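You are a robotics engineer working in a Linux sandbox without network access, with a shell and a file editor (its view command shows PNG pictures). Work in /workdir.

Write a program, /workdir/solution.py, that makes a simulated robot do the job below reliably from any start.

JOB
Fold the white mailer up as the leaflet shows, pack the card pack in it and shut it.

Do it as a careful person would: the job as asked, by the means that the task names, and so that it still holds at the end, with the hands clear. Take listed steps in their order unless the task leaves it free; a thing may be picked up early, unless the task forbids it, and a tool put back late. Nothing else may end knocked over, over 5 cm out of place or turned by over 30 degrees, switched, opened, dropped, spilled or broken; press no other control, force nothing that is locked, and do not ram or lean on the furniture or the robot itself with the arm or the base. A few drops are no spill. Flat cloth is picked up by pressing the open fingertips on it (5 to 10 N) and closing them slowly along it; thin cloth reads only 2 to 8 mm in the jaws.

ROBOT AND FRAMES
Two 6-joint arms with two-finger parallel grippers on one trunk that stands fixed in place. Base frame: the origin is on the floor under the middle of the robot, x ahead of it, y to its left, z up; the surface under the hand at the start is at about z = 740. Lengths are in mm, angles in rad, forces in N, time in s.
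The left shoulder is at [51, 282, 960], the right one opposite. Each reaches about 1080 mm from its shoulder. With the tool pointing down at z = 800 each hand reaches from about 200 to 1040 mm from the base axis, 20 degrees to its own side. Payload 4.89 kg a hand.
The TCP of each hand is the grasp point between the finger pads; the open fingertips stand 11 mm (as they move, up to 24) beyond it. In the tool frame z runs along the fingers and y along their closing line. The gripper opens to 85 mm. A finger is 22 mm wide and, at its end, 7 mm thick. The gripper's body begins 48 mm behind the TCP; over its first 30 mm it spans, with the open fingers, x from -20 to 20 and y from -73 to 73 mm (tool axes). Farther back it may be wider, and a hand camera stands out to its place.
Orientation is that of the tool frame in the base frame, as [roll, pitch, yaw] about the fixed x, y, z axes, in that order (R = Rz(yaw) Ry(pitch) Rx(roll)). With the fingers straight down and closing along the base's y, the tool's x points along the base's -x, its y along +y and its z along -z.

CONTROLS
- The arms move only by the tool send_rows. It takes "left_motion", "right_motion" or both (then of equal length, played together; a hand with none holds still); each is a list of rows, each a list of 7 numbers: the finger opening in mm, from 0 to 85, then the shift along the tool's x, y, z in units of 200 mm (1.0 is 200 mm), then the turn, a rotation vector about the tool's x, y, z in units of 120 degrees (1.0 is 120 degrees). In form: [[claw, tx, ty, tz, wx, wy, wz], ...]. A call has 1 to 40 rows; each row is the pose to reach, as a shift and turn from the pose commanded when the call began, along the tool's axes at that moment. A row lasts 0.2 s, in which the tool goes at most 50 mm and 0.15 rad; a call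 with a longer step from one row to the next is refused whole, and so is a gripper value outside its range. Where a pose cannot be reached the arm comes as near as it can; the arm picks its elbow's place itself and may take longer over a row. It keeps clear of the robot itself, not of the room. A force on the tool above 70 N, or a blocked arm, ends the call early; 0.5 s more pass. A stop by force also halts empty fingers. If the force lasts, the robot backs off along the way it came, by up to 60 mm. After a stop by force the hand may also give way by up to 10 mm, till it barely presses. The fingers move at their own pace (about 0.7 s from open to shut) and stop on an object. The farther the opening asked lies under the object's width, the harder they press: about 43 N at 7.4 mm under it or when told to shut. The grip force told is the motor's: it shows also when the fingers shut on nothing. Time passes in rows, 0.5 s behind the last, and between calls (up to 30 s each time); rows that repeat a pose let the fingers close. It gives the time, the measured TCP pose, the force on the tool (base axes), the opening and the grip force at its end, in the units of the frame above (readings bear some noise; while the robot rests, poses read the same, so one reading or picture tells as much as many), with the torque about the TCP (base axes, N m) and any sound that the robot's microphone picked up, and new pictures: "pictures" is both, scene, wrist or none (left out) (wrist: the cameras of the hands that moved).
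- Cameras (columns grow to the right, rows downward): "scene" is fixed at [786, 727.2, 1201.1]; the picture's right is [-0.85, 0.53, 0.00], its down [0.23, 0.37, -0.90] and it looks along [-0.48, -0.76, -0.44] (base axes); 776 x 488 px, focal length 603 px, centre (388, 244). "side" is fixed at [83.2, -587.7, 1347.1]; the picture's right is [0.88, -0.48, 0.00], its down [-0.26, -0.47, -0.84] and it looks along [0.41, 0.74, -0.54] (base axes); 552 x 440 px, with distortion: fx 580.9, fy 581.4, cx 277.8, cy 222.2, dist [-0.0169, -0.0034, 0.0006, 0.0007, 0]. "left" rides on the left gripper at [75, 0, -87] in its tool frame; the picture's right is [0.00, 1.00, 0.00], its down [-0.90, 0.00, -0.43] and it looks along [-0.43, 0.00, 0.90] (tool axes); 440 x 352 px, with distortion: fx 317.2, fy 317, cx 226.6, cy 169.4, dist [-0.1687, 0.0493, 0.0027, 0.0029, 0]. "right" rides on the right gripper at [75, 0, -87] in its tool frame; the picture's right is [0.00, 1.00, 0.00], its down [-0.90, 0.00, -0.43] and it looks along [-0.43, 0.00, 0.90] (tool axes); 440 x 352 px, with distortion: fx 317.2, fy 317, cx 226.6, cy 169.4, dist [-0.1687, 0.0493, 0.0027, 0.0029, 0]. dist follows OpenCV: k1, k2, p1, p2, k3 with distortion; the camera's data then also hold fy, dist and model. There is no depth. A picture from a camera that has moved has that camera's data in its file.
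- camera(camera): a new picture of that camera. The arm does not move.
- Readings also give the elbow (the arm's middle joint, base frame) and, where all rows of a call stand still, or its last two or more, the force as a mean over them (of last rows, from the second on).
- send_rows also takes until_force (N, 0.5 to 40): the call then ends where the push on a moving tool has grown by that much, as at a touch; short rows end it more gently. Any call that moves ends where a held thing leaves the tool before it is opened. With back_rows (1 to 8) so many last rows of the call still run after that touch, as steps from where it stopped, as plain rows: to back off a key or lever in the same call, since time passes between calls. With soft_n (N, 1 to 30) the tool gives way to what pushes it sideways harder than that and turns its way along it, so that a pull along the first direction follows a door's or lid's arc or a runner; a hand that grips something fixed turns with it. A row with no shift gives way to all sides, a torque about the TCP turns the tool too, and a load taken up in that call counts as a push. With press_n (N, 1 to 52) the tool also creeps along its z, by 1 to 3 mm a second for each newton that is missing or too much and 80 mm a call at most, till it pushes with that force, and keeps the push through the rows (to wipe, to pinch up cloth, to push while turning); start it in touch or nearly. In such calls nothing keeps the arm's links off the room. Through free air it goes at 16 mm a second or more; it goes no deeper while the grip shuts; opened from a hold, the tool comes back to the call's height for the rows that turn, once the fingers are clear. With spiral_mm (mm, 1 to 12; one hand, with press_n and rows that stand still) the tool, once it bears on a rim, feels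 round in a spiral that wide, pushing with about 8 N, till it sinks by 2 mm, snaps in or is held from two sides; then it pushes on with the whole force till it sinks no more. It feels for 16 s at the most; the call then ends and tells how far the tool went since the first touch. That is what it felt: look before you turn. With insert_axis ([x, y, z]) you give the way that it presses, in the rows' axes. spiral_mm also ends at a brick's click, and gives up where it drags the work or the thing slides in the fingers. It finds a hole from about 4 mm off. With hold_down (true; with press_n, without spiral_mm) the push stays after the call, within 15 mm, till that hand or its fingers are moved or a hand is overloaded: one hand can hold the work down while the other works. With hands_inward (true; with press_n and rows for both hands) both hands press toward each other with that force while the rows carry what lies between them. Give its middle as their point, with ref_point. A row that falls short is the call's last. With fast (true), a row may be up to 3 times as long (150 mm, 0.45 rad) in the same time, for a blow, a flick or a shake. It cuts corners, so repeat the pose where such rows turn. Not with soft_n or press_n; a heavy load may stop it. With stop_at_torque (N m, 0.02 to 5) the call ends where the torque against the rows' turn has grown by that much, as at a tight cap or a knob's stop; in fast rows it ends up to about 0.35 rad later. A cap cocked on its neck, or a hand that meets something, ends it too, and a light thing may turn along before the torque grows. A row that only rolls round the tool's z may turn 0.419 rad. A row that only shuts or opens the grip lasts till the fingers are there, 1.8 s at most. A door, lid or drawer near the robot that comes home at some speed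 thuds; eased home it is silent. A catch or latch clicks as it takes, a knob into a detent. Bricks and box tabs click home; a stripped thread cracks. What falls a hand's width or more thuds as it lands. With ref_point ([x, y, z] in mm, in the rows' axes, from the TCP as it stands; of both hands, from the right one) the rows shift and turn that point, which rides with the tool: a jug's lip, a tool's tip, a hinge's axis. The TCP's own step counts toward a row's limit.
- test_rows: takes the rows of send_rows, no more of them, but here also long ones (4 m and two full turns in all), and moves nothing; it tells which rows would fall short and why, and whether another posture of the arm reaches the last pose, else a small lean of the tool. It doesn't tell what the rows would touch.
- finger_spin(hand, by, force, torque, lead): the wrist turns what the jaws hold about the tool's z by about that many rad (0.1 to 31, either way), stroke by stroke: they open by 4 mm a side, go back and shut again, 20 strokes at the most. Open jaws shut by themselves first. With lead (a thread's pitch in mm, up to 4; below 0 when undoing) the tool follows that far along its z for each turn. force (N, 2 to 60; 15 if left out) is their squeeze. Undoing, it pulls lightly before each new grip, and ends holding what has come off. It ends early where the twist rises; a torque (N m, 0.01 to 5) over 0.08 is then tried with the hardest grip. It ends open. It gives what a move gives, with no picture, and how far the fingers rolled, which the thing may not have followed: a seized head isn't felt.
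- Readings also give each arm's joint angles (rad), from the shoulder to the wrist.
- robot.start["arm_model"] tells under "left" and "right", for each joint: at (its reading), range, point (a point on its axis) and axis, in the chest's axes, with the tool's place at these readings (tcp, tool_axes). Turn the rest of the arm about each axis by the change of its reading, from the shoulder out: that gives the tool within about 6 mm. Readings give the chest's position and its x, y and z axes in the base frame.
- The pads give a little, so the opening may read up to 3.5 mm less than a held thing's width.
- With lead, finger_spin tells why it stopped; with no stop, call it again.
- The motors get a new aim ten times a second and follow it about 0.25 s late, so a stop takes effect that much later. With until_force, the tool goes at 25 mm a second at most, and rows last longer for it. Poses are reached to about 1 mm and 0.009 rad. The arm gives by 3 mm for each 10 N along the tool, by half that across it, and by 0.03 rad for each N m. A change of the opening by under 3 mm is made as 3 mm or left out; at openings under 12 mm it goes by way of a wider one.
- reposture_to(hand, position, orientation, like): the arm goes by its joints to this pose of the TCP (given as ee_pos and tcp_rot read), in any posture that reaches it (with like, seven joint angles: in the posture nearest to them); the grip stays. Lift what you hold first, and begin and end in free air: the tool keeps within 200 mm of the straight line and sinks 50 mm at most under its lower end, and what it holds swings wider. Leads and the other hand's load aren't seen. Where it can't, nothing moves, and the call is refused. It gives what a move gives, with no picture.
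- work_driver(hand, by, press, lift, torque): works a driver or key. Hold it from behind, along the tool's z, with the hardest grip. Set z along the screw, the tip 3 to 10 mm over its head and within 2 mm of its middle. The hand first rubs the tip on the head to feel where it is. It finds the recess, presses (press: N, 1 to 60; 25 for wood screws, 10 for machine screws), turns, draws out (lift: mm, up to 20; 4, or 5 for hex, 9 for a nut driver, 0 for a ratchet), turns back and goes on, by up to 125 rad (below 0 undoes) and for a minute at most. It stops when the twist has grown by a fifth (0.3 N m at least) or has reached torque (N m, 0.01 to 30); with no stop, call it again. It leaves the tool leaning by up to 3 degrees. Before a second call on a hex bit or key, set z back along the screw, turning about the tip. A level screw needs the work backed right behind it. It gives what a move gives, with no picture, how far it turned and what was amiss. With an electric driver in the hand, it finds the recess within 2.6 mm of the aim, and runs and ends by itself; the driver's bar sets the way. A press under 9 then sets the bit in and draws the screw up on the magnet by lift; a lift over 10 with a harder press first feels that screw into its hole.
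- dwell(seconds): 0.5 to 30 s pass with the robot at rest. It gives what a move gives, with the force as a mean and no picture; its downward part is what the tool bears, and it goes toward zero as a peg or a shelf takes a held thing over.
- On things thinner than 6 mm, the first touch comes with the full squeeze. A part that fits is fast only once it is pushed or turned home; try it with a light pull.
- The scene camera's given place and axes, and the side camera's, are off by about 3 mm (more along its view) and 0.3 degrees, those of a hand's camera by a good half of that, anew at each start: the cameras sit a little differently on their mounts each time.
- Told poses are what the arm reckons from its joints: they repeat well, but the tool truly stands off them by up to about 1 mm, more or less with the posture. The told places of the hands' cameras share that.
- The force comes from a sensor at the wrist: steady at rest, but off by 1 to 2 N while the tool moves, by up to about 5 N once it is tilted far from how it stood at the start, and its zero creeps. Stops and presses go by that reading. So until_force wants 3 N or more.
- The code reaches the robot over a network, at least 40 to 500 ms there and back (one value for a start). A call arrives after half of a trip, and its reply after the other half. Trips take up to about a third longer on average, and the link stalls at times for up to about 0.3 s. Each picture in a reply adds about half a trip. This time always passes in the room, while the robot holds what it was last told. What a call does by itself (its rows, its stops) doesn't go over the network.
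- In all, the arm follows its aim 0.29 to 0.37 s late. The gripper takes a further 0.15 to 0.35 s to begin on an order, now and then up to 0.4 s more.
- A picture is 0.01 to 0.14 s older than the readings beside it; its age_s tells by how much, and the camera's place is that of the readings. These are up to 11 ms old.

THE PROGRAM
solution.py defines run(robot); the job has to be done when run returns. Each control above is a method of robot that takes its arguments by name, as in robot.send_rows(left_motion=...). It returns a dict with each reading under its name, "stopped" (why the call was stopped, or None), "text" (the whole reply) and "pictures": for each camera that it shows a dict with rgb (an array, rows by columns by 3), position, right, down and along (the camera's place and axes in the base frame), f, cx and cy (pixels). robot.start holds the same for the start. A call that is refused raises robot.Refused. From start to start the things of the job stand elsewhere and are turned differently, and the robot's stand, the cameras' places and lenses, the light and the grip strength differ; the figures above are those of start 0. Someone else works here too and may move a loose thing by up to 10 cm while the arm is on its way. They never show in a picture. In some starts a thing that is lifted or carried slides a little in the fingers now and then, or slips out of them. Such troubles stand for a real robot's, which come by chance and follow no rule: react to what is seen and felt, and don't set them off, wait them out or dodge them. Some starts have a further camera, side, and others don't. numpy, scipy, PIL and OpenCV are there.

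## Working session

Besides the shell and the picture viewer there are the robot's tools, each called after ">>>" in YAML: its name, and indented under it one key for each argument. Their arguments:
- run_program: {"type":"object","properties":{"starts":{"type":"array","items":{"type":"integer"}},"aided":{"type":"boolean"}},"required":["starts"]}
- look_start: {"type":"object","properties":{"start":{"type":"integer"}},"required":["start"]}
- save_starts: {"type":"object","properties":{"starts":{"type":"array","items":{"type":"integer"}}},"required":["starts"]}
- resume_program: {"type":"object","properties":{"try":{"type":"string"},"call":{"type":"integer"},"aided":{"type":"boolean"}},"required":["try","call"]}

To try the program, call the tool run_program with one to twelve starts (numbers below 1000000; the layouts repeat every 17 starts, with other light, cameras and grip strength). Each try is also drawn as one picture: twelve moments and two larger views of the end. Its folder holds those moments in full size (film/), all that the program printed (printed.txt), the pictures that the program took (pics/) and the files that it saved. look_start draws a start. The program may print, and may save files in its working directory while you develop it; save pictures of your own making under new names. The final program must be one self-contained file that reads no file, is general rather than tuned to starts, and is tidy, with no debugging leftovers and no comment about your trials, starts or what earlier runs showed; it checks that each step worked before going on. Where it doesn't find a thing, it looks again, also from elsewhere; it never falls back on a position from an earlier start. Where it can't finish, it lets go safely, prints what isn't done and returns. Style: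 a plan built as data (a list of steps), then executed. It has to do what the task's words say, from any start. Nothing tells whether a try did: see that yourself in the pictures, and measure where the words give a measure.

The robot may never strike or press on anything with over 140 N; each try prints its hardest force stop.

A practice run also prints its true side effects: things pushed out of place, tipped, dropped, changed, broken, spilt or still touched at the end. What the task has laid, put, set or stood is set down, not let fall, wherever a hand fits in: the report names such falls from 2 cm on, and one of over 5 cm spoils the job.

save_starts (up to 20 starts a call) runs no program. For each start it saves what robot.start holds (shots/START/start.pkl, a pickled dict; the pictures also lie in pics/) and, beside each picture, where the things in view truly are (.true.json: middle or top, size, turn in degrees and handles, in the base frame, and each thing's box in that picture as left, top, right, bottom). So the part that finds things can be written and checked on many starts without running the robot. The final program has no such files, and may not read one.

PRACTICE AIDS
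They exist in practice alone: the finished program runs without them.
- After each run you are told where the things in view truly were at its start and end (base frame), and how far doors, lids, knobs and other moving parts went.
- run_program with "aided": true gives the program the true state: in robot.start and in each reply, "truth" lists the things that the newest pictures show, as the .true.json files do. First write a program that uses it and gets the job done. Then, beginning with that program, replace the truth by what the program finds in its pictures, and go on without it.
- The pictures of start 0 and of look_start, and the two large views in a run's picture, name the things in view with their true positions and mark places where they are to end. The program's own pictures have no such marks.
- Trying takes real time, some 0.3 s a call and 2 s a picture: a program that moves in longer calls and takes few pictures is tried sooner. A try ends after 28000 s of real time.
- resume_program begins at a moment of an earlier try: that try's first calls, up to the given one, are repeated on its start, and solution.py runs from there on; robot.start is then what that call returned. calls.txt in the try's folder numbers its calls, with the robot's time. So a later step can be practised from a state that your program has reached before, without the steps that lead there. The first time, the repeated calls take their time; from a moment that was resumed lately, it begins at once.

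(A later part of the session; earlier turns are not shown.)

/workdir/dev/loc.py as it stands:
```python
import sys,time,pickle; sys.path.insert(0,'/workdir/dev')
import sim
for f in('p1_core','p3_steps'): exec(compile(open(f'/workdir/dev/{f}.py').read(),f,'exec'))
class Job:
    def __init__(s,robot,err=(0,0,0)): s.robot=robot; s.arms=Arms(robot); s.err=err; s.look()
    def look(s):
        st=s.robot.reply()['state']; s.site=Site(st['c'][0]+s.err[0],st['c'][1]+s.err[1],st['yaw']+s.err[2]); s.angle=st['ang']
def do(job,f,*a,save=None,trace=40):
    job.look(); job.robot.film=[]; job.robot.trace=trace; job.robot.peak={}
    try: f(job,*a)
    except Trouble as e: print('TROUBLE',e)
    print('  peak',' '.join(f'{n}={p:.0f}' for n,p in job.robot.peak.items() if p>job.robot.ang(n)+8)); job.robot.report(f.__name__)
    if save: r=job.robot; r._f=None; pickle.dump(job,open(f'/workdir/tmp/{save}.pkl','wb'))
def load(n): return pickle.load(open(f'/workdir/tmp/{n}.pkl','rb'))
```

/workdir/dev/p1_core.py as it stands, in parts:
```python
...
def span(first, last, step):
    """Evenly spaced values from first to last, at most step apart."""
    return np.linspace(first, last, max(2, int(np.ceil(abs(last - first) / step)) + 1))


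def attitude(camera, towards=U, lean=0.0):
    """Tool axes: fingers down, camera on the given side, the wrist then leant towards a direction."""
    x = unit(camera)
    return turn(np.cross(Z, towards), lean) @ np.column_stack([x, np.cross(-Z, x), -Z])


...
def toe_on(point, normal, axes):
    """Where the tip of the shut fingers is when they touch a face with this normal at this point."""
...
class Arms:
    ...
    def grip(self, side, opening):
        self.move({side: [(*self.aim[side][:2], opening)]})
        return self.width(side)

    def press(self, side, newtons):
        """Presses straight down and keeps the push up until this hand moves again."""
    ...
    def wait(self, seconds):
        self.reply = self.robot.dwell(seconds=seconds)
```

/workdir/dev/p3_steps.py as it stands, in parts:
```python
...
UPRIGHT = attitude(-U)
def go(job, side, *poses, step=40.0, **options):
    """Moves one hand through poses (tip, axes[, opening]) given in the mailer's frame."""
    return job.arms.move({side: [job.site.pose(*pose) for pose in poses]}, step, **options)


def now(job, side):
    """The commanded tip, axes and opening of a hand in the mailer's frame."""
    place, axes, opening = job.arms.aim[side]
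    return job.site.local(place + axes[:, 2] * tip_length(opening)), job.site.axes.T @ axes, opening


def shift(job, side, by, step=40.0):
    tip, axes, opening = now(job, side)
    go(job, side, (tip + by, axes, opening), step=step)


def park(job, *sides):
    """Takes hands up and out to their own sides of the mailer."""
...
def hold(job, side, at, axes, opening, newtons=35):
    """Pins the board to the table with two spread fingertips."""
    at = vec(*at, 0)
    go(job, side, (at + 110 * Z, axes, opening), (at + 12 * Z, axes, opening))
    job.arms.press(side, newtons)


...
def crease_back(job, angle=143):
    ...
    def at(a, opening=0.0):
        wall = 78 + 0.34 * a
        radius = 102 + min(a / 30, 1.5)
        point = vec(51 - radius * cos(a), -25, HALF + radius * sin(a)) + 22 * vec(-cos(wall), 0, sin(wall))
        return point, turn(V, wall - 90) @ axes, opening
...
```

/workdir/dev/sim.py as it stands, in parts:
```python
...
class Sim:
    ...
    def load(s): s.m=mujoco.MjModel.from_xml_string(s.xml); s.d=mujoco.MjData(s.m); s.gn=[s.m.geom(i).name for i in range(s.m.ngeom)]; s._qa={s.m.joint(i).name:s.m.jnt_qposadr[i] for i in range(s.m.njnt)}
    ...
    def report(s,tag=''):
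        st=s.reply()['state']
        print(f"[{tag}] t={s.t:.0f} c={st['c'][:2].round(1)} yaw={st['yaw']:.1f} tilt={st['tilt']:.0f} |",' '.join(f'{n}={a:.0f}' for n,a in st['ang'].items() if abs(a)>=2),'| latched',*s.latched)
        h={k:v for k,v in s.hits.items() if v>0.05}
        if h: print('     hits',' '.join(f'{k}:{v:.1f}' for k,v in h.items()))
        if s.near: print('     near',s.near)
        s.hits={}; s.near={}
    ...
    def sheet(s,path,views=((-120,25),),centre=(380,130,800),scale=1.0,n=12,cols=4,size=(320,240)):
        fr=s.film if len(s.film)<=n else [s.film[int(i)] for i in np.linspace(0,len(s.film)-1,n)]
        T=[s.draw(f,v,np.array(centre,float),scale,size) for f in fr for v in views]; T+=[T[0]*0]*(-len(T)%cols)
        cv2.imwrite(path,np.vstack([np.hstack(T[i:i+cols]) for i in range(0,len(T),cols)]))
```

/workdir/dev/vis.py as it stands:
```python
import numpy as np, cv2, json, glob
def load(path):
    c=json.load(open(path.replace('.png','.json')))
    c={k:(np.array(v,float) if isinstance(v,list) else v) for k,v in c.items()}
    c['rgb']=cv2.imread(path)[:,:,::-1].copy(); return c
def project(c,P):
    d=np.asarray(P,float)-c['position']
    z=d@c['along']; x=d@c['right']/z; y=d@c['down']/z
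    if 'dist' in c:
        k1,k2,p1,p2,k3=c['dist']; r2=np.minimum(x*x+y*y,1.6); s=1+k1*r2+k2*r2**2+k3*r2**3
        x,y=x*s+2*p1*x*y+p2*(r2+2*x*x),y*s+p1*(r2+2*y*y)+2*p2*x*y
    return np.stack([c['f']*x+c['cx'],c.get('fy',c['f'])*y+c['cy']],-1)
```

View /workdir/tmp/a.png

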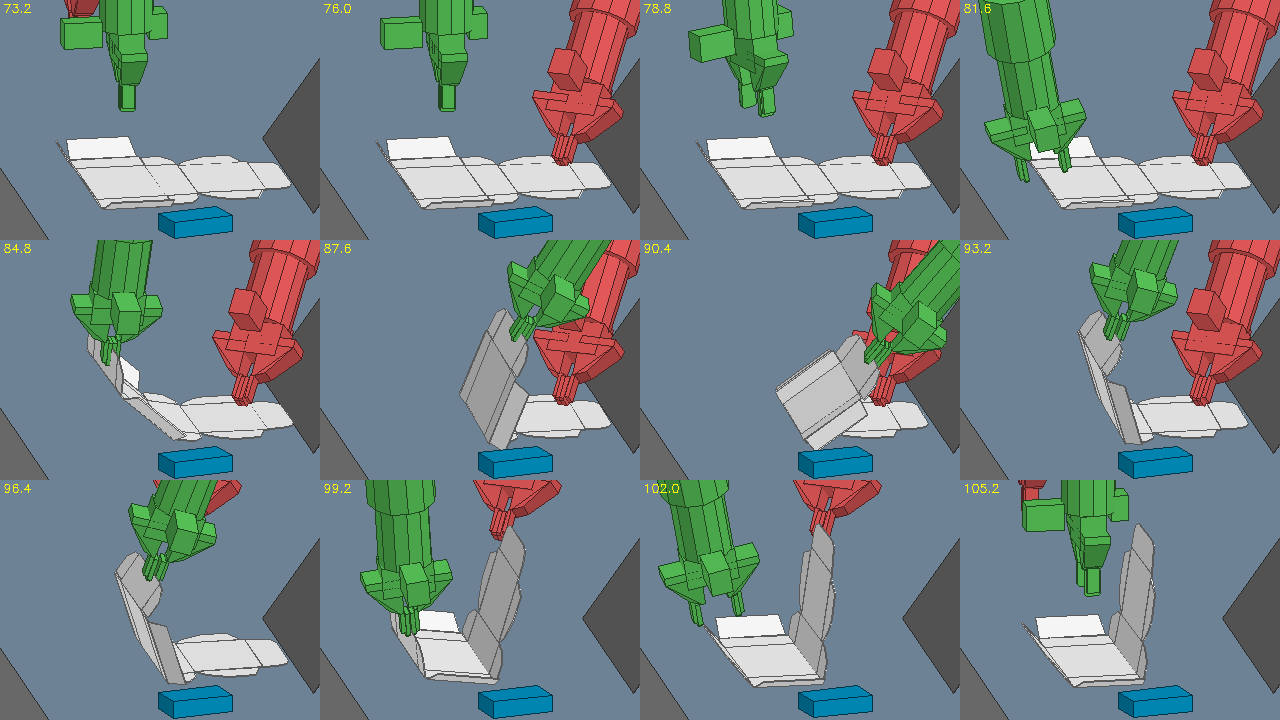

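```bash
cd /workdir; python3 - <<'EOF'
import json,glob,numpy as np,pickle
for k in range(17):
    T={}
    for f in glob.glob(f'shots/{k}/pics/*.true.json'):
        for t in json.load(open(f))['things']: T[t['name']]=t
    m=T['white mailer']; p=T['card pack']; l=T.get('mailer leaflet'); st=pickle.load(open(f'shots/{k}/start.pkl','rb'))
    s=f"{k:2d} box {m['centre'][:2]} {m['yaw']+90:4.0f} pack {p['centre'][:2]} {p['yaw']:4.0f} "
    a=np.radians(p['yaw']); s+=f"pack ymax {p['centre'][1]+46*abs(np.sin(a))+28*abs(np.cos(a)):.0f} "
    if l:
        a=np.radians(l['yaw']+90); n=np.array([np.cos(a),np.sin(a)]); c=np.array(l['centre'][:2])-96.5*n
        s+=f"leaf c {l['centre'][:2]} {l['yaw']+90:.0f} foot x at y=0,130,260: {[round(c[0]-(y-c[1])*n[1]/n[0]) for y in(0,130,260)]} gap {(c-m['centre'][:2])@n:.0f}"
    print(s,'side' if 'side' in st['pictures'] else '', np.round(st['pictures']['scene']['position']))
EOF
```

```text
 0 box [338.0, 99.0]  -10 pack [424.0, -122.0]  -27 pack ymax -76 leaf c [710.0, 161.0] -4 foot x at y=0,130,260: [602, 611, 620] gap 270 side [ 786.  727. 1201.]
 1 box [324.0, 139.0]   -5 pack [386.0, -121.0]  122 pack ymax -67 leaf c [713.0, 101.0] -9 foot x at y=0,130,260: [599, 620, 640] gap 294 side [-326. -317. 1162.]
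 2 box [419.0, 207.0]    8 pack [487.0, -126.0] -170 pack ymax -90  side [ 201. -588. 1241.]
 3 box [320.0, 139.0]   -5 pack [418.0, -101.0]  -20 pack ymax -59 leaf c [717.0, 219.0] 9 foot x at y=0,130,260: [654, 633, 613] gap 308 side [  34.  834. 1121.]
 4 box [430.0, 186.0]  -25 pack [519.0, -171.0]   56 pack ymax -117 leaf c [837.0, 109.0] 20 foot x at y=0,130,260: [774, 727, 679] gap 260 side [ 412. -736. 1170.]
 5 box [392.0, 247.0]   33 pack [416.0, -72.0]  -48 pack ymax -19 leaf c [738.0, 175.0] 3 foot x at y=0,130,260: [651, 644, 637] gap 245 side [ 208. -592. 1099.]
 6 box [340.0, 148.0]    6 pack [360.0, -118.0]   82 pack ymax -69 leaf c [746.0, 199.0] 5 foot x at y=0,130,260: [667, 655, 644] gap 312 side [ 116. -664. 1134.]
 7 box [380.0, 87.0]    6 pack [448.0, -260.0]  -14 pack ymax -222 leaf c [752.0, 49.0] 1 foot x at y=0,130,260: [656, 654, 652] gap 275 side [ 232. -770. 1131.]
 8 box [342.0, 172.0]  -14 pack [381.0, -157.0]  -73 pack ymax -105 leaf c [729.0, 63.0] 0 foot x at y=0,130,260: [632, 632, 632] gap 290 side [ 172. -660. 1116.]
 9 box [359.0, 100.0]   25 pack [303.0, -202.0] -165 pack ymax -163 leaf c [745.0, 184.0] 17 foot x at y=0,130,260: [700, 661, 621] gap 297 side [ 302. -808. 1243.]
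10 box [396.0, 278.0]   21 pack [420.0, -61.0]   54 pack ymax -7 leaf c [758.0, 154.0] -14 foot x at y=0,130,260: [620, 653, 685] gap 285 side [-188. -286. 1184.]
11 box [322.0, 181.0]   25 pack [364.0, -164.0] -163 pack ymax -124 leaf c [719.0, 118.0] 7 foot x at y=0,130,260: [636, 620, 604] gap 290 side [  66. -973. 1341.]
12 box [331.0, 176.0]   -7 pack [364.0, -156.0]  -63 pack ymax -102 leaf c [730.0, 88.0] 9 foot x at y=0,130,260: [646, 626, 605] gap 284 side [ 241. -680. 1225.]
13 box [439.0, 173.0]   -3 pack [502.0, -143.0]  -71 pack ymax -90 leaf c [818.0, 147.0] -19 foot x at y=0,130,260: [665, 710, 755] gap 270 side [ 143.  796. 1228.]
14 box [371.0, 117.0]   60 pack [386.0, -132.0]  -51 pack ymax -79 leaf c [748.0, 193.0] -11 foot x at y=0,130,260: [612, 637, 663] gap 259 side [ 246. -734. 1079.]
15 box [452.0, 161.0]   -8 pack [512.0, -116.0]   49 pack ymax -63 leaf c [824.0, 76.0] -19 foot x at y=0,130,260: [696, 741, 785] gap 283 side [ 192.  814. 1126.]
16 box [375.0, 129.0]  -26 pack [469.0, -164.0]  -90 pack ymax -118 leaf c [800.0, 114.0] -13 foot x at y=0,130,260: [675, 705, 735] gap 321 side [  78. -618. 1260.]
```

```bash
cd /workdir; python3 - <<'EOF'
import sys; sys.path.insert(0,'dev')
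from vis import *
T=[]
xs=np.arange(700,100,-2.5); ys=np.arange(500,-250,-3.5)
P=np.stack(list(np.meshgrid(xs,ys,indexing='ij'))+[np.full((len(xs),len(ys)),740.)],-1)
for k in range(17):
    c=load(f'shots/{k}/pics/000_scene.png'); q=project(c,P).astype(np.float32)
    im=cv2.remap(c['rgb'][:,:,::-1].copy(),q[...,0],q[...,1],1)
    for x in(200,300,600): cv2.line(im,(0,int((700-x)/2.5)),(12,int((700-x)/2.5)),(0,0,255)); cv2.line(im,(200,int((700-x)/2.5)),(215,int((700-x)/2.5)),(0,0,255))
    cv2.putText(im,str(k),(3,14),0,0.5,(0,255,255)); T.append(im)
T.append(T[0]*0)
cv2.imwrite('tmp/a.png',np.vstack([np.hstack(T[i:i+6]) for i in range(0,18,6)]))
EOF
```

```text
(no output)
```

View /workdir/tmp/a.png

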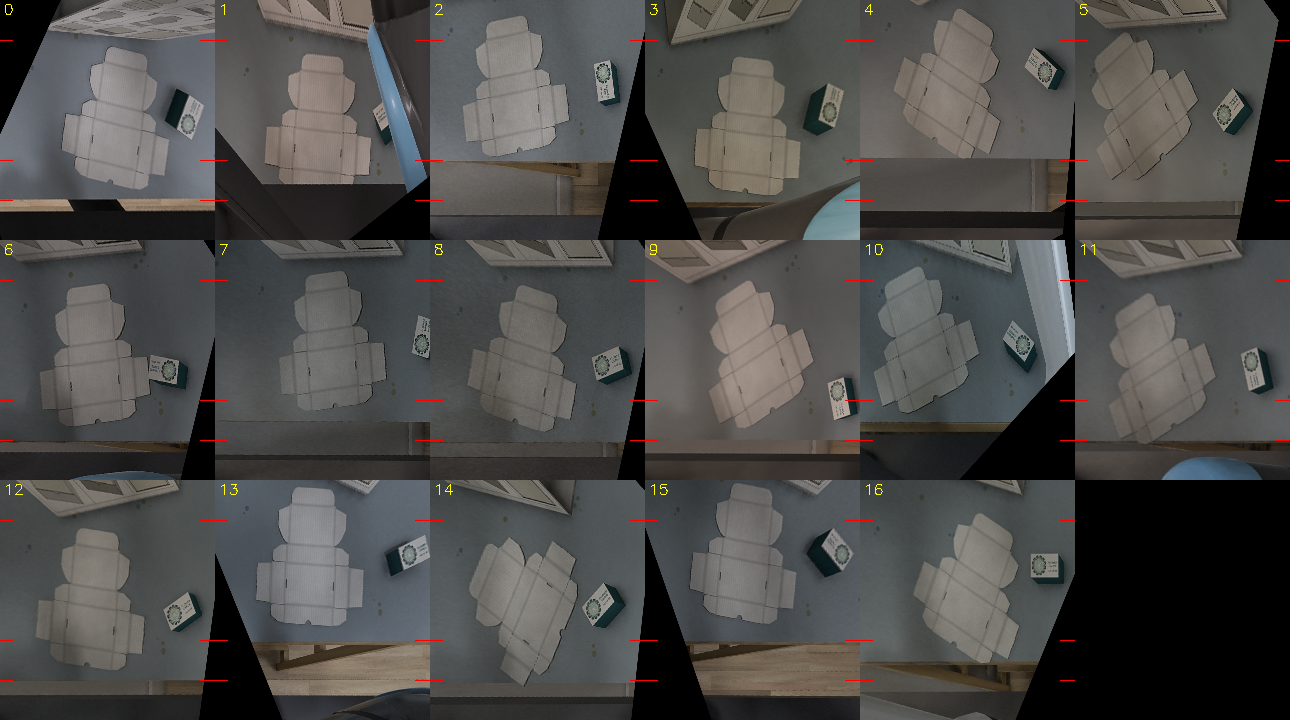

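```bash
cd /workdir
python3 - <<'EOF'
s=open('dev/p3_steps.py').read()
s=s.replace("wall = 78 + 0.34 * a","wall = np.interp(a, [0, 25, angle], [66, 82, 127])")
s+='''

def hold_floor(job, side):
    """Holds the base down from one side, leaving the other side free."""
    hold(job, side, (-10, side * 45), attitude(-side * V, side * V, 35), 30)


def fold_ear(job, side, end, angle=152):
    """Sweeps the ear at one end (-1 front, 1 back) of a side in past square, so that it stays there."""
    axes = attitude(-U, side * V, 40)
    hinge = vec(end * 53, side * 83.4, 13)

    def at(a, back=0.0):
        normal = end * U * cos(a) + side * V * sin(a)
        point = hinge + 30 * (side * V * cos(a) - end * U * sin(a)) + (HALF + back) * normal
        tip = toe_on(point, normal, axes)
        return vec(tip[0], tip[1], 14), axes
    first = at(-15, 4)[0]
    go(job, side, (first + vec(0, side * 90, 90), axes), (first + vec(0, side * 30, 25), axes), (first, axes))
    go(job, side, *[at(a) for a in span(-15, angle, 8)], step=8)
    go(job, side, *[at(a, 3) for a in span(angle, 70, 10)], step=12)
    shift(job, side, vec(0, side * 70, 80))


def fold_ears(job, side):
    hold_floor(job, -side)
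    fold_ear(job, side, -1)
    fold_ear(job, side, 1)
    park(job, LEFT, RIGHT)


def roll_side(job, side):
    """Rolls a side wall over the ears with one finger, then squeezes it shut between both."""
    hold_floor(job, -side)

    def at(v, z, opening=50.0):
        return vec(-6, side * (v + opening / 2), z), UPRIGHT, opening
    go(job, side, at(203, 100), at(203, 2))
    go(job, side, *[at(*p) for p in ((193, 2), (186, 16), (175, 30), (160, 41), (148, 50), (124, 57), (102, 54), (84, 47),
                                     (72, 38), (66, 28))], step=7)
    go(job, side, at(65, 26, 38), at(64, 24, 26), at(72, 16, 15), step=4)
    go(job, side, (vec(-6, side * 83.3, 12), UPRIGHT, 0), step=4)
    job.arms.wait(1)
    job.arms.grip(side, 30)
    shift(job, side, 60 * Z)
    park(job, LEFT, RIGHT)
'''
open('dev/p3_steps.py','w').write(s)
EOF
cat > tmp/t1.py <<'EOF'
exec(open('dev/loc.py').read())
job=load('cf')
do(job,fold_ears,RIGHT); job.robot.sheet('tmp/a.png',views=((-140,35),),centre=(380,80,790),scale=1.0)
do(job,fold_ears,LEFT,save='ears')
do(job,roll_side,RIGHT,save='r',trace=20); job.robot.film=job.robot.film[28:-12]; job.robot.sheet('tmp/b.png',views=((-165,35),),centre=(380,30,790),scale=1.4)
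do(job,roll_side,LEFT,save='tray')
EOF
time python3 tmp/t1.py
```

```text
  peak rfe=141 rbe=141
[fold_ears] t=160 c=[377.3 145.4] yaw=-0.4 tilt=0 | F=85 B=79 Lid=2 lI=24 rfe=78 rbe=78 rI=24 | latched
     hits La_pad>base:27.1 Lb_pad>base:27.7 La_kn>lfe:1.9 Ra_pad>rfe:1.6 Ra_back>rfe:1.7 La_kn>F:1.3 Ra_kn>rW:4.8 Ra_pad>rbe:2.7 Ra_back>rbe:1.8
  peak lfe=147 lbe=144 rfe=78
[fold_ears] t=191 c=[376.2 143.5] yaw=-0.6 tilt=0 | F=85 B=79 Lid=2 lfe=81 lbe=80 lI=24 rfe=59 rbe=78 rI=24 | latched
     hits Rb_kn>rfe:7.9 Ra_pad>base:13.3 Ra_kn>rbe:3.6 Rb_pad>base:19.0 La_pad>table:1.9 Lb_pad>lfe:2.5 La_pad>lO:10.3 Lb_back>lfe:1.9 La_pad>base:9.4 Lb_kn>lW:7.1 Lb_pad>lbe:1.6 Lb_back>lbe:1.8
TROUBLE a move was stopped: force above 70 N, row 1
  peak B=90 lfe=81 rfe=162 rbe=165 rO=84 rT=102 rI=68
[roll_side] t=210 c=[375.3 148.5] yaw=-1.5 tilt=0 | F=82 B=80 lfe=31 lbe=77 lI=24 rfe=119 rbe=92 rO=68 rT=28 rI=31 | latched
     hits La_kn>lfe:12.5 La_pad>base:26.2 Lb_pad>base:18.5 Lb_kn>lbe:3.3 Ra_pad>table:11.6 Rb_pad>table:11.6 Rb_pad>pack:0.3 Ra_back>rI:6.4 Ra_pad>rI:33.3 Lb_kn>lW:0.8 Lb_kn>Lid:0.8 La_kn>F:0.2 Rb_pad>rO:27.2 Rb_pad>rT:35.3 Ra_back>rfe:1.4 Ra_pad>rbe:11.5 Rb_pad>rI:15.8 Ra_kn>rI:96.4 R_palm>rI:72.2 Ra_pad>rO:12.3
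  peak F=83 B=80 Lid=12 lO=15 rfe=175 rbe=168 rO=178 rT=80 rI=31
[roll_side] t=235 c=[357.5 148.2] yaw=-46.9 tilt=0 | F=20 B=17 lfe=33 lbe=80 lI=24 rfe=122 rbe=94 rO=170 rT=32 rI=-81 | latched
     hits La_pad>base:149.7 Lb_pad>base:51.0 Ra_back>rfe:0.1 Lb_kn>lbe:4.5 Rb_pad>rO:3.8 Rb_pad>rT:4.9 Ra_kn>rI:12.4 La_kn>lfe:5.1 Ra_pad>rfe:0.1 Rb_pad>rI:246.5 Ra_pad>rI:245.6 La_kn>F:9.0 La_pad>F:35.4 La_pad>table:13.0 Lb_pad>table:18.3 Rb_kn>rbe:2.7 La_pad>lfe:0.1 Lb_pad>F:2.8
     near {'hh': (35, 'left_cam', 'right_cam', 213.0)}
real	0m22.428s
user	0m22.378s
sys	0m0.066s
```

View /workdir/tmp/b.png

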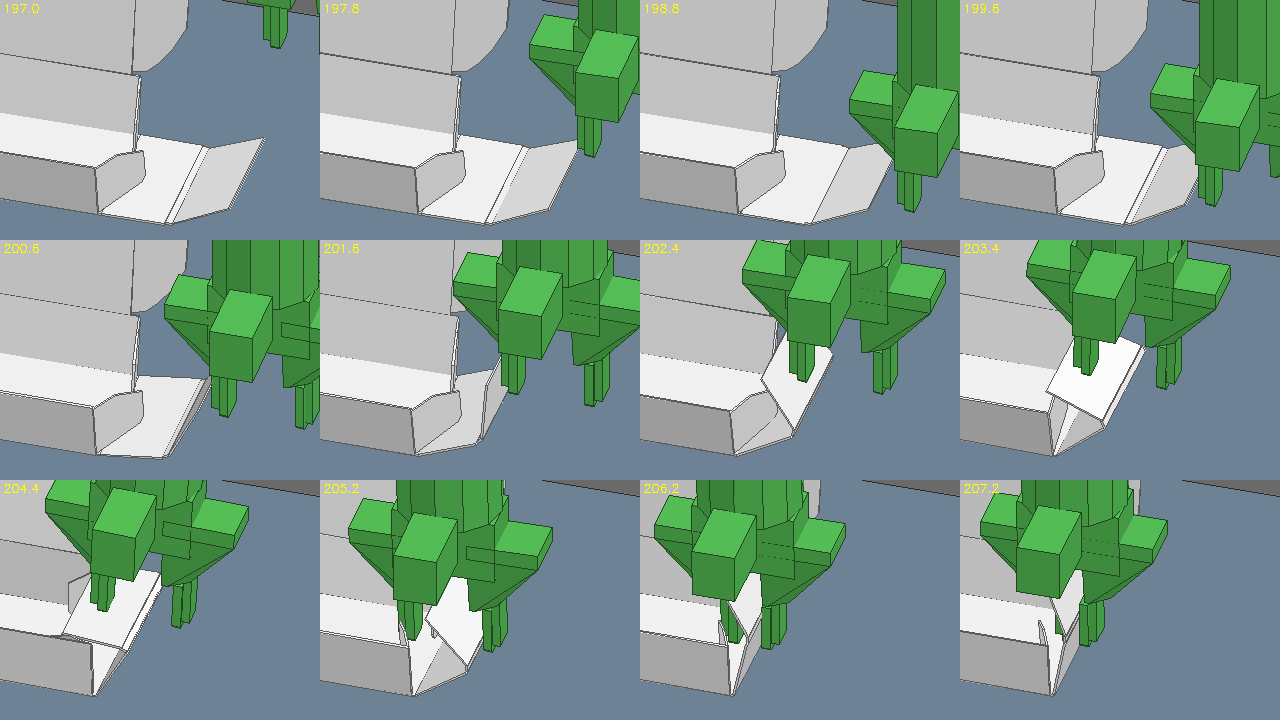

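```bash
cd /workdir; python3 - <<'EOF'
s=open('dev/p3_steps.py').read()
s=s[:s.index('def hold_floor')]
s+='''def hold_floor(job, side):
    """Holds the base down from one side, leaving the other side free."""
    axes = attitude(side * V, side * V, 22)
    go(job, side, (vec(-35, side * 90, 130), axes, 22), (vec(-25, side * 55, 62), axes, 22),
       (vec(-6, side * 48, 50), axes, 22), (vec(-6, side * 33, 12), axes, 22))
    job.arms.press(side, 35)


def leave_floor(job, side):
    _, axes, opening = now(job, side)
    go(job, side, (vec(-6, side * 48, 50), axes, opening), (vec(-25, side * 55, 62), axes, opening),
       (vec(-35, side * 110, 130), axes, opening))


def fold_ear(job, side, end, angle=158):
    """Sweeps the ear at one end (-1 front, 1 back) of a side in past square, so that it stays there."""
    axes = attitude(-U, side * V, 43)
    hinge = vec(end * 52.5, side * 83.4, 0)

    def at(a, back=0.0):
        normal = end * U * cos(a) + side * V * sin(a)
        reach = np.interp(a, [20, 80], [38, 32])
        tip = toe_on(hinge + reach * (side * V * cos(a) - end * U * sin(a)) + (HALF + back) * normal, normal, axes)
        return vec(tip[0], tip[1], 15), axes
    first = at(-8, 5)[0]
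    go(job, side, (first + vec(0, side * 80, 70), axes), (first + vec(0, side * 20, 18), axes), (first, axes))
    go(job, side, *[at(a) for a in span(-8, angle, 8)], step=8)
    go(job, side, *[at(a, 3) for a in span(angle, 60, 10)], step=12)
    shift(job, side, vec(0, side * 80, 70))


def fold_ears(job, side):
    hold_floor(job, -side)
    fold_ear(job, side, -1)
    fold_ear(job, side, 1)
    leave_floor(job, -side)
    park(job, LEFT, RIGHT)


def raise_side(job, side):
    """Scoops a side wall off the table and stands its outer half up against the ears."""
    axes = attitude(-side * V, side * V, 35)

    def at(v, z):
        return vec(-10, side * (v + 9), z + 6), axes
    go(job, side, at(200, 100), at(192, 10), at(186, 1.5))
    go(job, side, at(160, 1.5), at(138, 1.5), step=7)
    arc = [at(85.8 + 1 + 41 * cos(a), 41 * sin(a) - 4 * cos(a)) for a in span(15, 90, 6)]
    go(job, side, *arc, step=7)
    go(job, side, at(125, 38), at(170, 90), step=15)


def roll_side(job, side):
    """Rolls a side wall over the ears with one finger, then squeezes it shut between both."""
    hold_floor(job, -side)
    raise_side(job, side)

    def at(v, z, opening=56.0):
        return vec(-6, side * (v + opening / 2), z), UPRIGHT, opening
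    go(job, side, at(170, 100), at(155, 68))
    go(job, side, *[at(*p) for p in ((125, 72), (100, 74), (82, 70), (68, 60), (62, 46), (62, 32))], step=7)
    go(job, side, at(62, 28, 40), at(62, 25, 27), at(72, 16, 15), step=4)
    go(job, side, (vec(-6, side * 83.3, 12), UPRIGHT, 0), step=4)
    job.arms.wait(1)
    job.arms.grip(side, 30)
    shift(job, side, 60 * Z)
    leave_floor(job, -side)
    park(job, LEFT, RIGHT)
'''
open('dev/p3_steps.py','w').write(s)
EOF
cat > tmp/t1.py <<'EOF'
exec(open('dev/loc.py').read())
job=load('cf')
do(job,fold_ears,RIGHT); job.robot.sheet('tmp/a.png',views=((-140,35),),centre=(380,80,790),scale=1.0)
do(job,fold_ears,LEFT,save='ears')
do(job,roll_side,RIGHT,save='r',trace=20); job.robot.film=job.robot.film[45:-25]; job.robot.sheet('tmp/b.png',views=((-172,25),),centre=(380,30,790),scale=1.2,n=20,cols=5,size=(256,190))
do(job,roll_side,LEFT,save='tray')
EOF
time python3 tmp/t1.py
```

```text
  peak rfe=153 rbe=148
[fold_ears] t=162 c=[379.2 140.5] yaw=1.2 tilt=0 | F=85 B=79 Lid=2 lI=24 rfe=85 rbe=82 rI=24 | latched
     hits Lb_pad>base:21.3 La_pad>base:20.8 Ra_pad>rfe:1.6 Ra_back>rfe:1.8 Ra_pad>rbe:1.9 Ra_back>rbe:1.5
  peak lfe=157 lbe=152
[fold_ears] t=196 c=[379.4 138.9] yaw=1.1 tilt=0 | F=85 B=79 Lid=2 lfe=87 lbe=84 lI=24 rfe=85 rbe=82 rI=24 | latched
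     hits Ra_pad>base:12.0 Rb_pad>base:11.4 Lb_pad>lfe:2.4 La_pad>lO:10.9 La_kn>lI:5.7 Lb_back>lfe:2.0 La_pad>base:5.7 Lb_pad>lbe:2.0 Rb_kn>rW:0.1 Lb_back>lbe:1.7
TROUBLE a move was stopped: force above 70 N, row 1
  peak Lid=3 rbe=144 rT=102 rI=72
[roll_side] t=222 c=[379.3 141.4] yaw=0.8 tilt=0 | F=85 B=89 Lid=-14 lfe=87 lbe=84 lI=24 rfe=86 rbe=132 rO=72 rT=57 rI=59 | latched
     hits Lb_pad>base:22.0 La_pad>base:20.9 Ra_pad>table:20.1 Rb_pad>table:17.6 Ra_pad>rI:35.6 Rb_pad>rI:6.2 Ra_kn>rI:5.2 Rb_kn>rI:1.1 Ra_pad>rT:14.4 Rb_pad>rT:14.0 Ra_back>rI:0.3 La_kn>lW:1.3 Rb_pad>rO:3.4
  peak B=91 lfe=89 lO=30 lT=95 lI=108 rbe=135 rO=82 rT=57 rI=110
[roll_side] t=261 c=[379.  131.9] yaw=1.1 tilt=0 | F=85 B=79 Lid=-5 lfe=76 lbe=84 lO=10 lT=50 lI=58 rfe=85 rbe=82 rO=42 rT=31 rI=59 | latched
     hits La_pad>base:27.6 Lb_pad>base:20.9 La_kn>lW:2.5 Rb_pad>rO:20.5 Ra_pad>rI:26.1 Rb_pad>rT:16.1 La_kn>Lid:1.1 Rb_pad>rI:0.2 Ra_pad>base:27.2 Rb_pad>base:25.4 La_kn>lbe:0.3 La_pad>lfe:39.5 La_pad>table:17.5 Lb_pad>table:16.9 Lb_pad>lI:12.7 La_pad>lI:9.7 Lb_kn>lI:9.0 La_kn>lI:4.1 La_pad>lT:4.0 Lb_pad>lT:5.2 Lb_pad>lfe:48.7 La_pad>lbe:10.3
     near {'hh': (37, 'leftb_kn', 'right_aux', 251.4)}
real	0m19.226s
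user	0m19.254s
sys	0m0.081s
```

View /workdir/tmp/b.png

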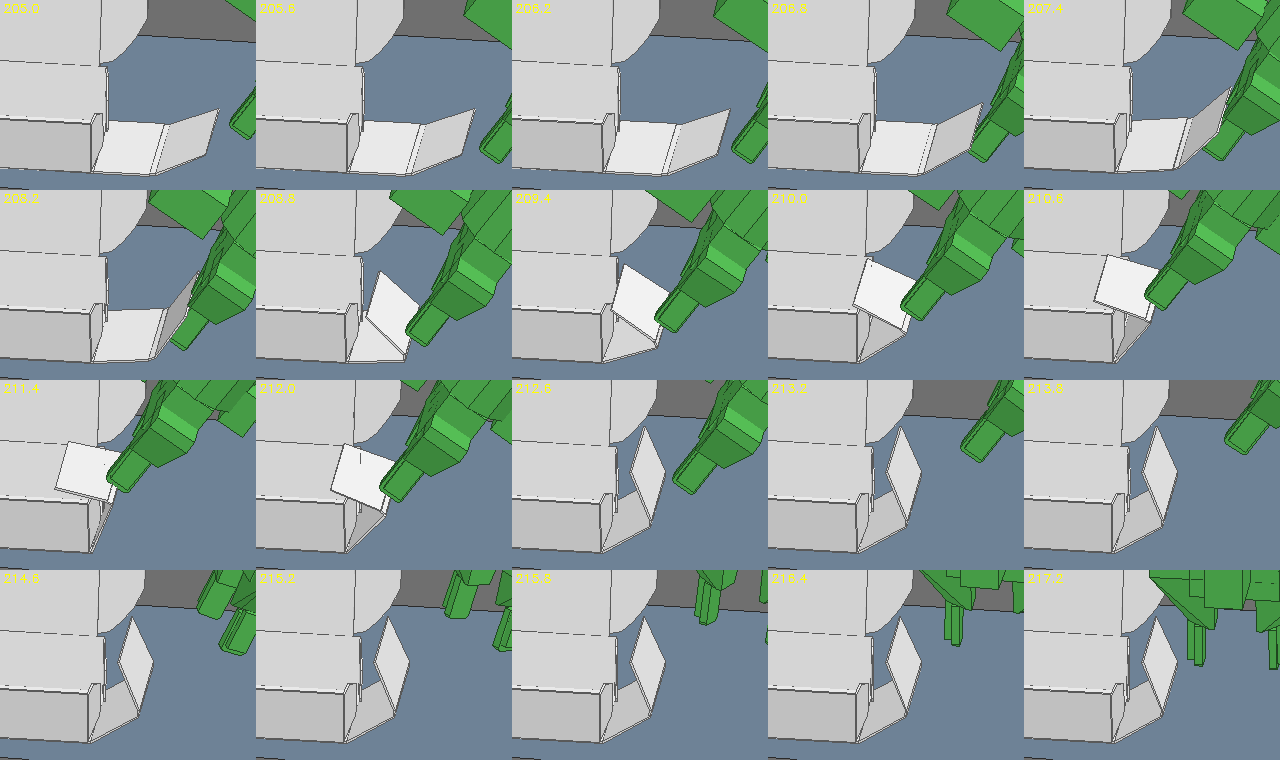

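```bash
cd /workdir; python3 - <<'EOF'
s=open('dev/p3_steps.py').read()
a=s.index('def raise_side'); b=s.index('def roll_side')
s=s[:a]+'''def raise_side(job, side):
    """Carries the edge of a side flap up along a wide arc, which bends it mostly at the floor."""
    axes = attitude(-side * V, side * V, 12)

    def at(a, radius):
        return vec(-10, side * (85.8 + radius * cos(a) + 8.6), max(radius * sin(a) - 14, 3.5)), axes
    go(job, side, (at(10, 112)[0] + 90 * Z, axes), at(10, 112))
    go(job, side, *[at(a, np.interp(a, [11, 20, 60, 85, 105], [98, 91, 89, 88, 84])) for a in span(11, 105, 4)], step=7)
    go(job, side, at(80, 95), at(50, 120), step=15)


'''+s[b:]
s=s.replace("    raise_side(job, side)\n","    raise_side(job, side); job.robot.report('raised')\n")
open('dev/p3_steps.py','w').write(s)
EOF
cat > tmp/t1.py <<'EOF'
exec(open('dev/loc.py').read())
job=load('ears')
do(job,roll_side,RIGHT,save='r',trace=20); job.robot.film=job.robot.film[50:-20]; job.robot.sheet('tmp/b.png',views=((-178,15),),centre=(380,20,790),scale=1.2,n=20,cols=5,size=(256,170))
EOF
time python3 tmp/t1.py
```

```text
[raised] t=214 c=[379.4 140.4] yaw=0.9 tilt=0 | F=85 B=79 Lid=2 lfe=87 lbe=84 lI=24 rfe=85 rbe=82 rO=28 rT=27 rI=25 | latched
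     hits Lb_pad>base:21.3 La_pad>base:21.5 Ra_pad>table:14.7 Rb_pad>table:13.6 Ra_pad>rI:3.9 Rb_pad>rI:3.6
TROUBLE a move was stopped: force above 70 N, row 1
  peak Lid=3 rbe=144 rT=59 rI=89
[roll_side] t=223 c=[379.3 141.2] yaw=0.9 tilt=0 | F=85 B=88 Lid=-12 lfe=87 lbe=84 lI=24 rfe=87 rbe=128 rO=78 rT=43 rI=71 | latched
     hits La_pad>base:17.9 Lb_pad>base:21.1 Ra_back>rI:1.1 Ra_pad>rI:36.1 La_kn>lW:1.4
     near {'hh': (37, 'left_aux', 'righta_kn', 222.2)}
real	0m4.680s
user	0m4.832s
sys	0m0.040s
```

View /workdir/tmp/b.png

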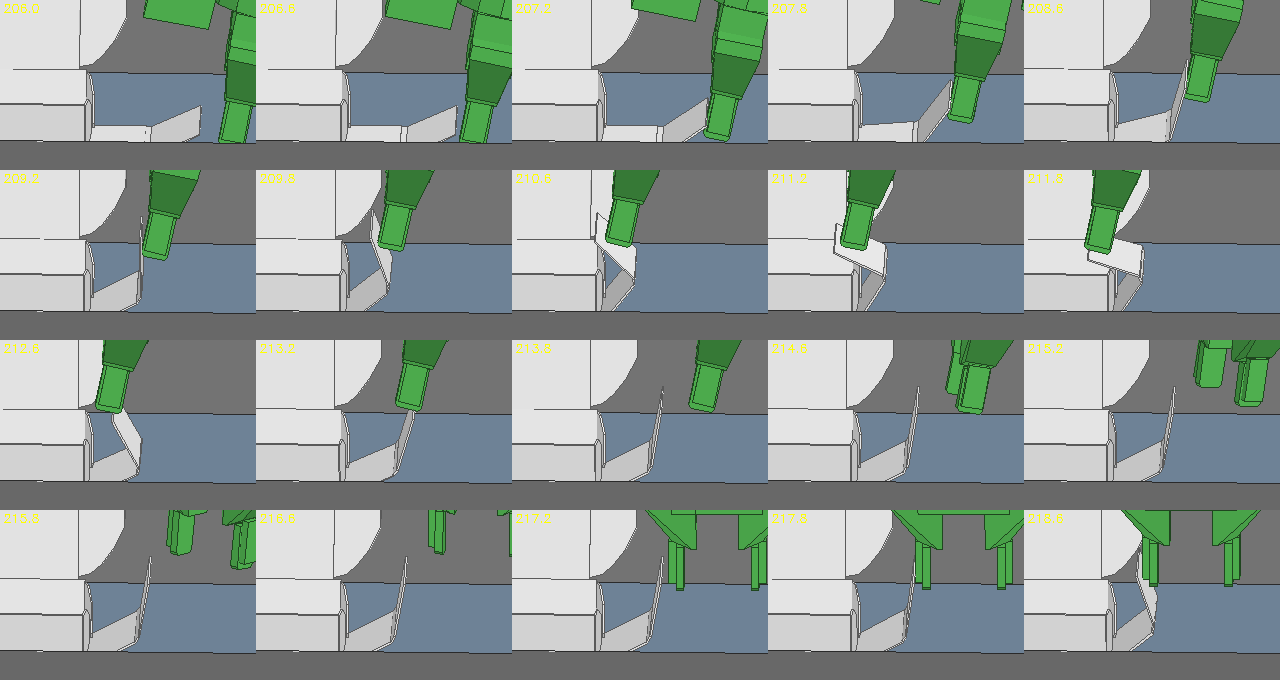

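```bash
cd /workdir; python3 - <<'EOF'
s=open('dev/p3_steps.py').read()
s=s.replace("for a in span(11, 105, 4)], step=7)\n    go(job, side, at(80, 95), at(50, 120), step=15)","for a in span(11, 92, 4)], step=7)\n    go(job, side, at(75, 90), at(55, 95), at(45, 120), step=15)").replace("max(radius * sin(a) - 14, 3.5)","max(radius * sin(a) - 14, 4)")
a=s.index('def roll_side')
s=s[:a]+'''def roll_side(job, side):
    """Stands the outer wall up with one finger while the other rolls the inner wall over, then squeezes."""
    hold_floor(job, -side)
    raise_side(job, side); job.robot.report('raised')

    def at(v, z, lean, opening):
        """The pose with the tip of the outer finger's pad at v, z."""
        tip = vec(-6, side * (v - opening / 2 * cos(lean)), z + opening / 2 * sin(lean))
        return tip, attitude(-U, side * V, lean), opening
    go(job, side, at(200, 60, 50, 48), at(192, 26, 50, 48))
    go(job, side, at(170, 24, 50, 48), at(130, 30, 50, 48), at(100, 31, 50, 48), at(85, 32, 50, 48), step=7)
    go(job, side, at(85, 32, 38, 44), at(85, 32, 25, 39), at(85, 31, 12, 35), at(85, 29, 0, 31), at(85, 22, 0, 24),
       at(85.5, 16, 0, 15), step=4)
    go(job, side, (vec(-6, side * 83.3, 12), UPRIGHT, 0), step=4)
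    job.arms.wait(1)
    job.arms.grip(side, 30)
    shift(job, side, 60 * Z)
    leave_floor(job, -side)
    park(job, LEFT, RIGHT)
'''
open('dev/p3_steps.py','w').write(s)
EOF
cat > tmp/t1.py <<'EOF'
exec(open('dev/loc.py').read())
job=load('ears')
do(job,roll_side,RIGHT,save='r',trace=20); job.robot.film=job.robot.film[90:-35]; job.robot.sheet('tmp/b.png',views=((-178,15),),centre=(380,20,790),scale=1.2,n=15,cols=5,size=(256,170))
do(job,roll_side,LEFT,save='tray')
EOF
time python3 tmp/t1.py
```

```text
[raised] t=213 c=[379.4 140.2] yaw=0.9 tilt=0 | F=85 B=79 Lid=2 lfe=87 lbe=84 lI=24 rfe=85 rbe=82 rO=24 rT=21 rI=24 | latched
     hits Lb_pad>base:21.3 La_pad>base:21.1 Ra_pad>table:13.7 Rb_pad>table:13.6 Ra_pad>rI:4.0 Rb_pad>rI:3.5
  peak rI=99
[roll_side] t=233 c=[379.3 145.2] yaw=0.2 tilt=0 | F=85 B=83 Lid=3 lfe=87 lbe=84 lI=24 rfe=89 rbe=90 rO=90 rT=90 rI=90 | latched r
     hits La_pad>base:18.5 Lb_pad>base:21.2 Ra_back>rI:0.3 Ra_pad>rI:40.8 Rb_pad>rO:36.6 La_kn>lW:3.0 Ra_pad>base:0.7
     near {'hh': (29, 'left_aux', 'righta_kn', 222.6)}
[raised] t=250 c=[375.9 132.8] yaw=3.5 tilt=0 | F=85 B=83 lfe=87 lbe=84 lO=19 lT=23 lI=24 rfe=89 rbe=89 rO=90 rT=90 rI=90 | latched r
     hits Rb_kn>rW:2.2 Ra_pad>base:28.6 Rb_pad>base:29.6 La_pad>table:14.6 Lb_pad>table:14.4 Lb_pad>lI:5.5 La_pad>lI:1.2 Rb_kn>Lid:3.6
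TROUBLE a move was stopped: force above 70 N, row 12
  peak Lid=3 lfe=128 lT=57 lI=115
[roll_side] t=260 c=[369.9 131.2] yaw=6.5 tilt=0 | F=87 B=91 Lid=-22 lfe=87 lbe=128 lO=68 lT=18 lI=101 rfe=89 rbe=89 rO=90 rT=90 rI=90 | latched r
     hits Ra_pad>base:26.4 Rb_pad>base:34.5 Rb_kn>Lid:8.1 Lb_pad>lI:59.2 Lb_back>lI:1.1 La_pad>lO:23.6 La_pad>lT:34.2 Lb_pad>lbe:19.9
     near {'hh': (22, 'leftb_kn', 'right_aux', 259.6)}
real	0m14.663s
user	0m14.655s
sys	0m0.095s
```

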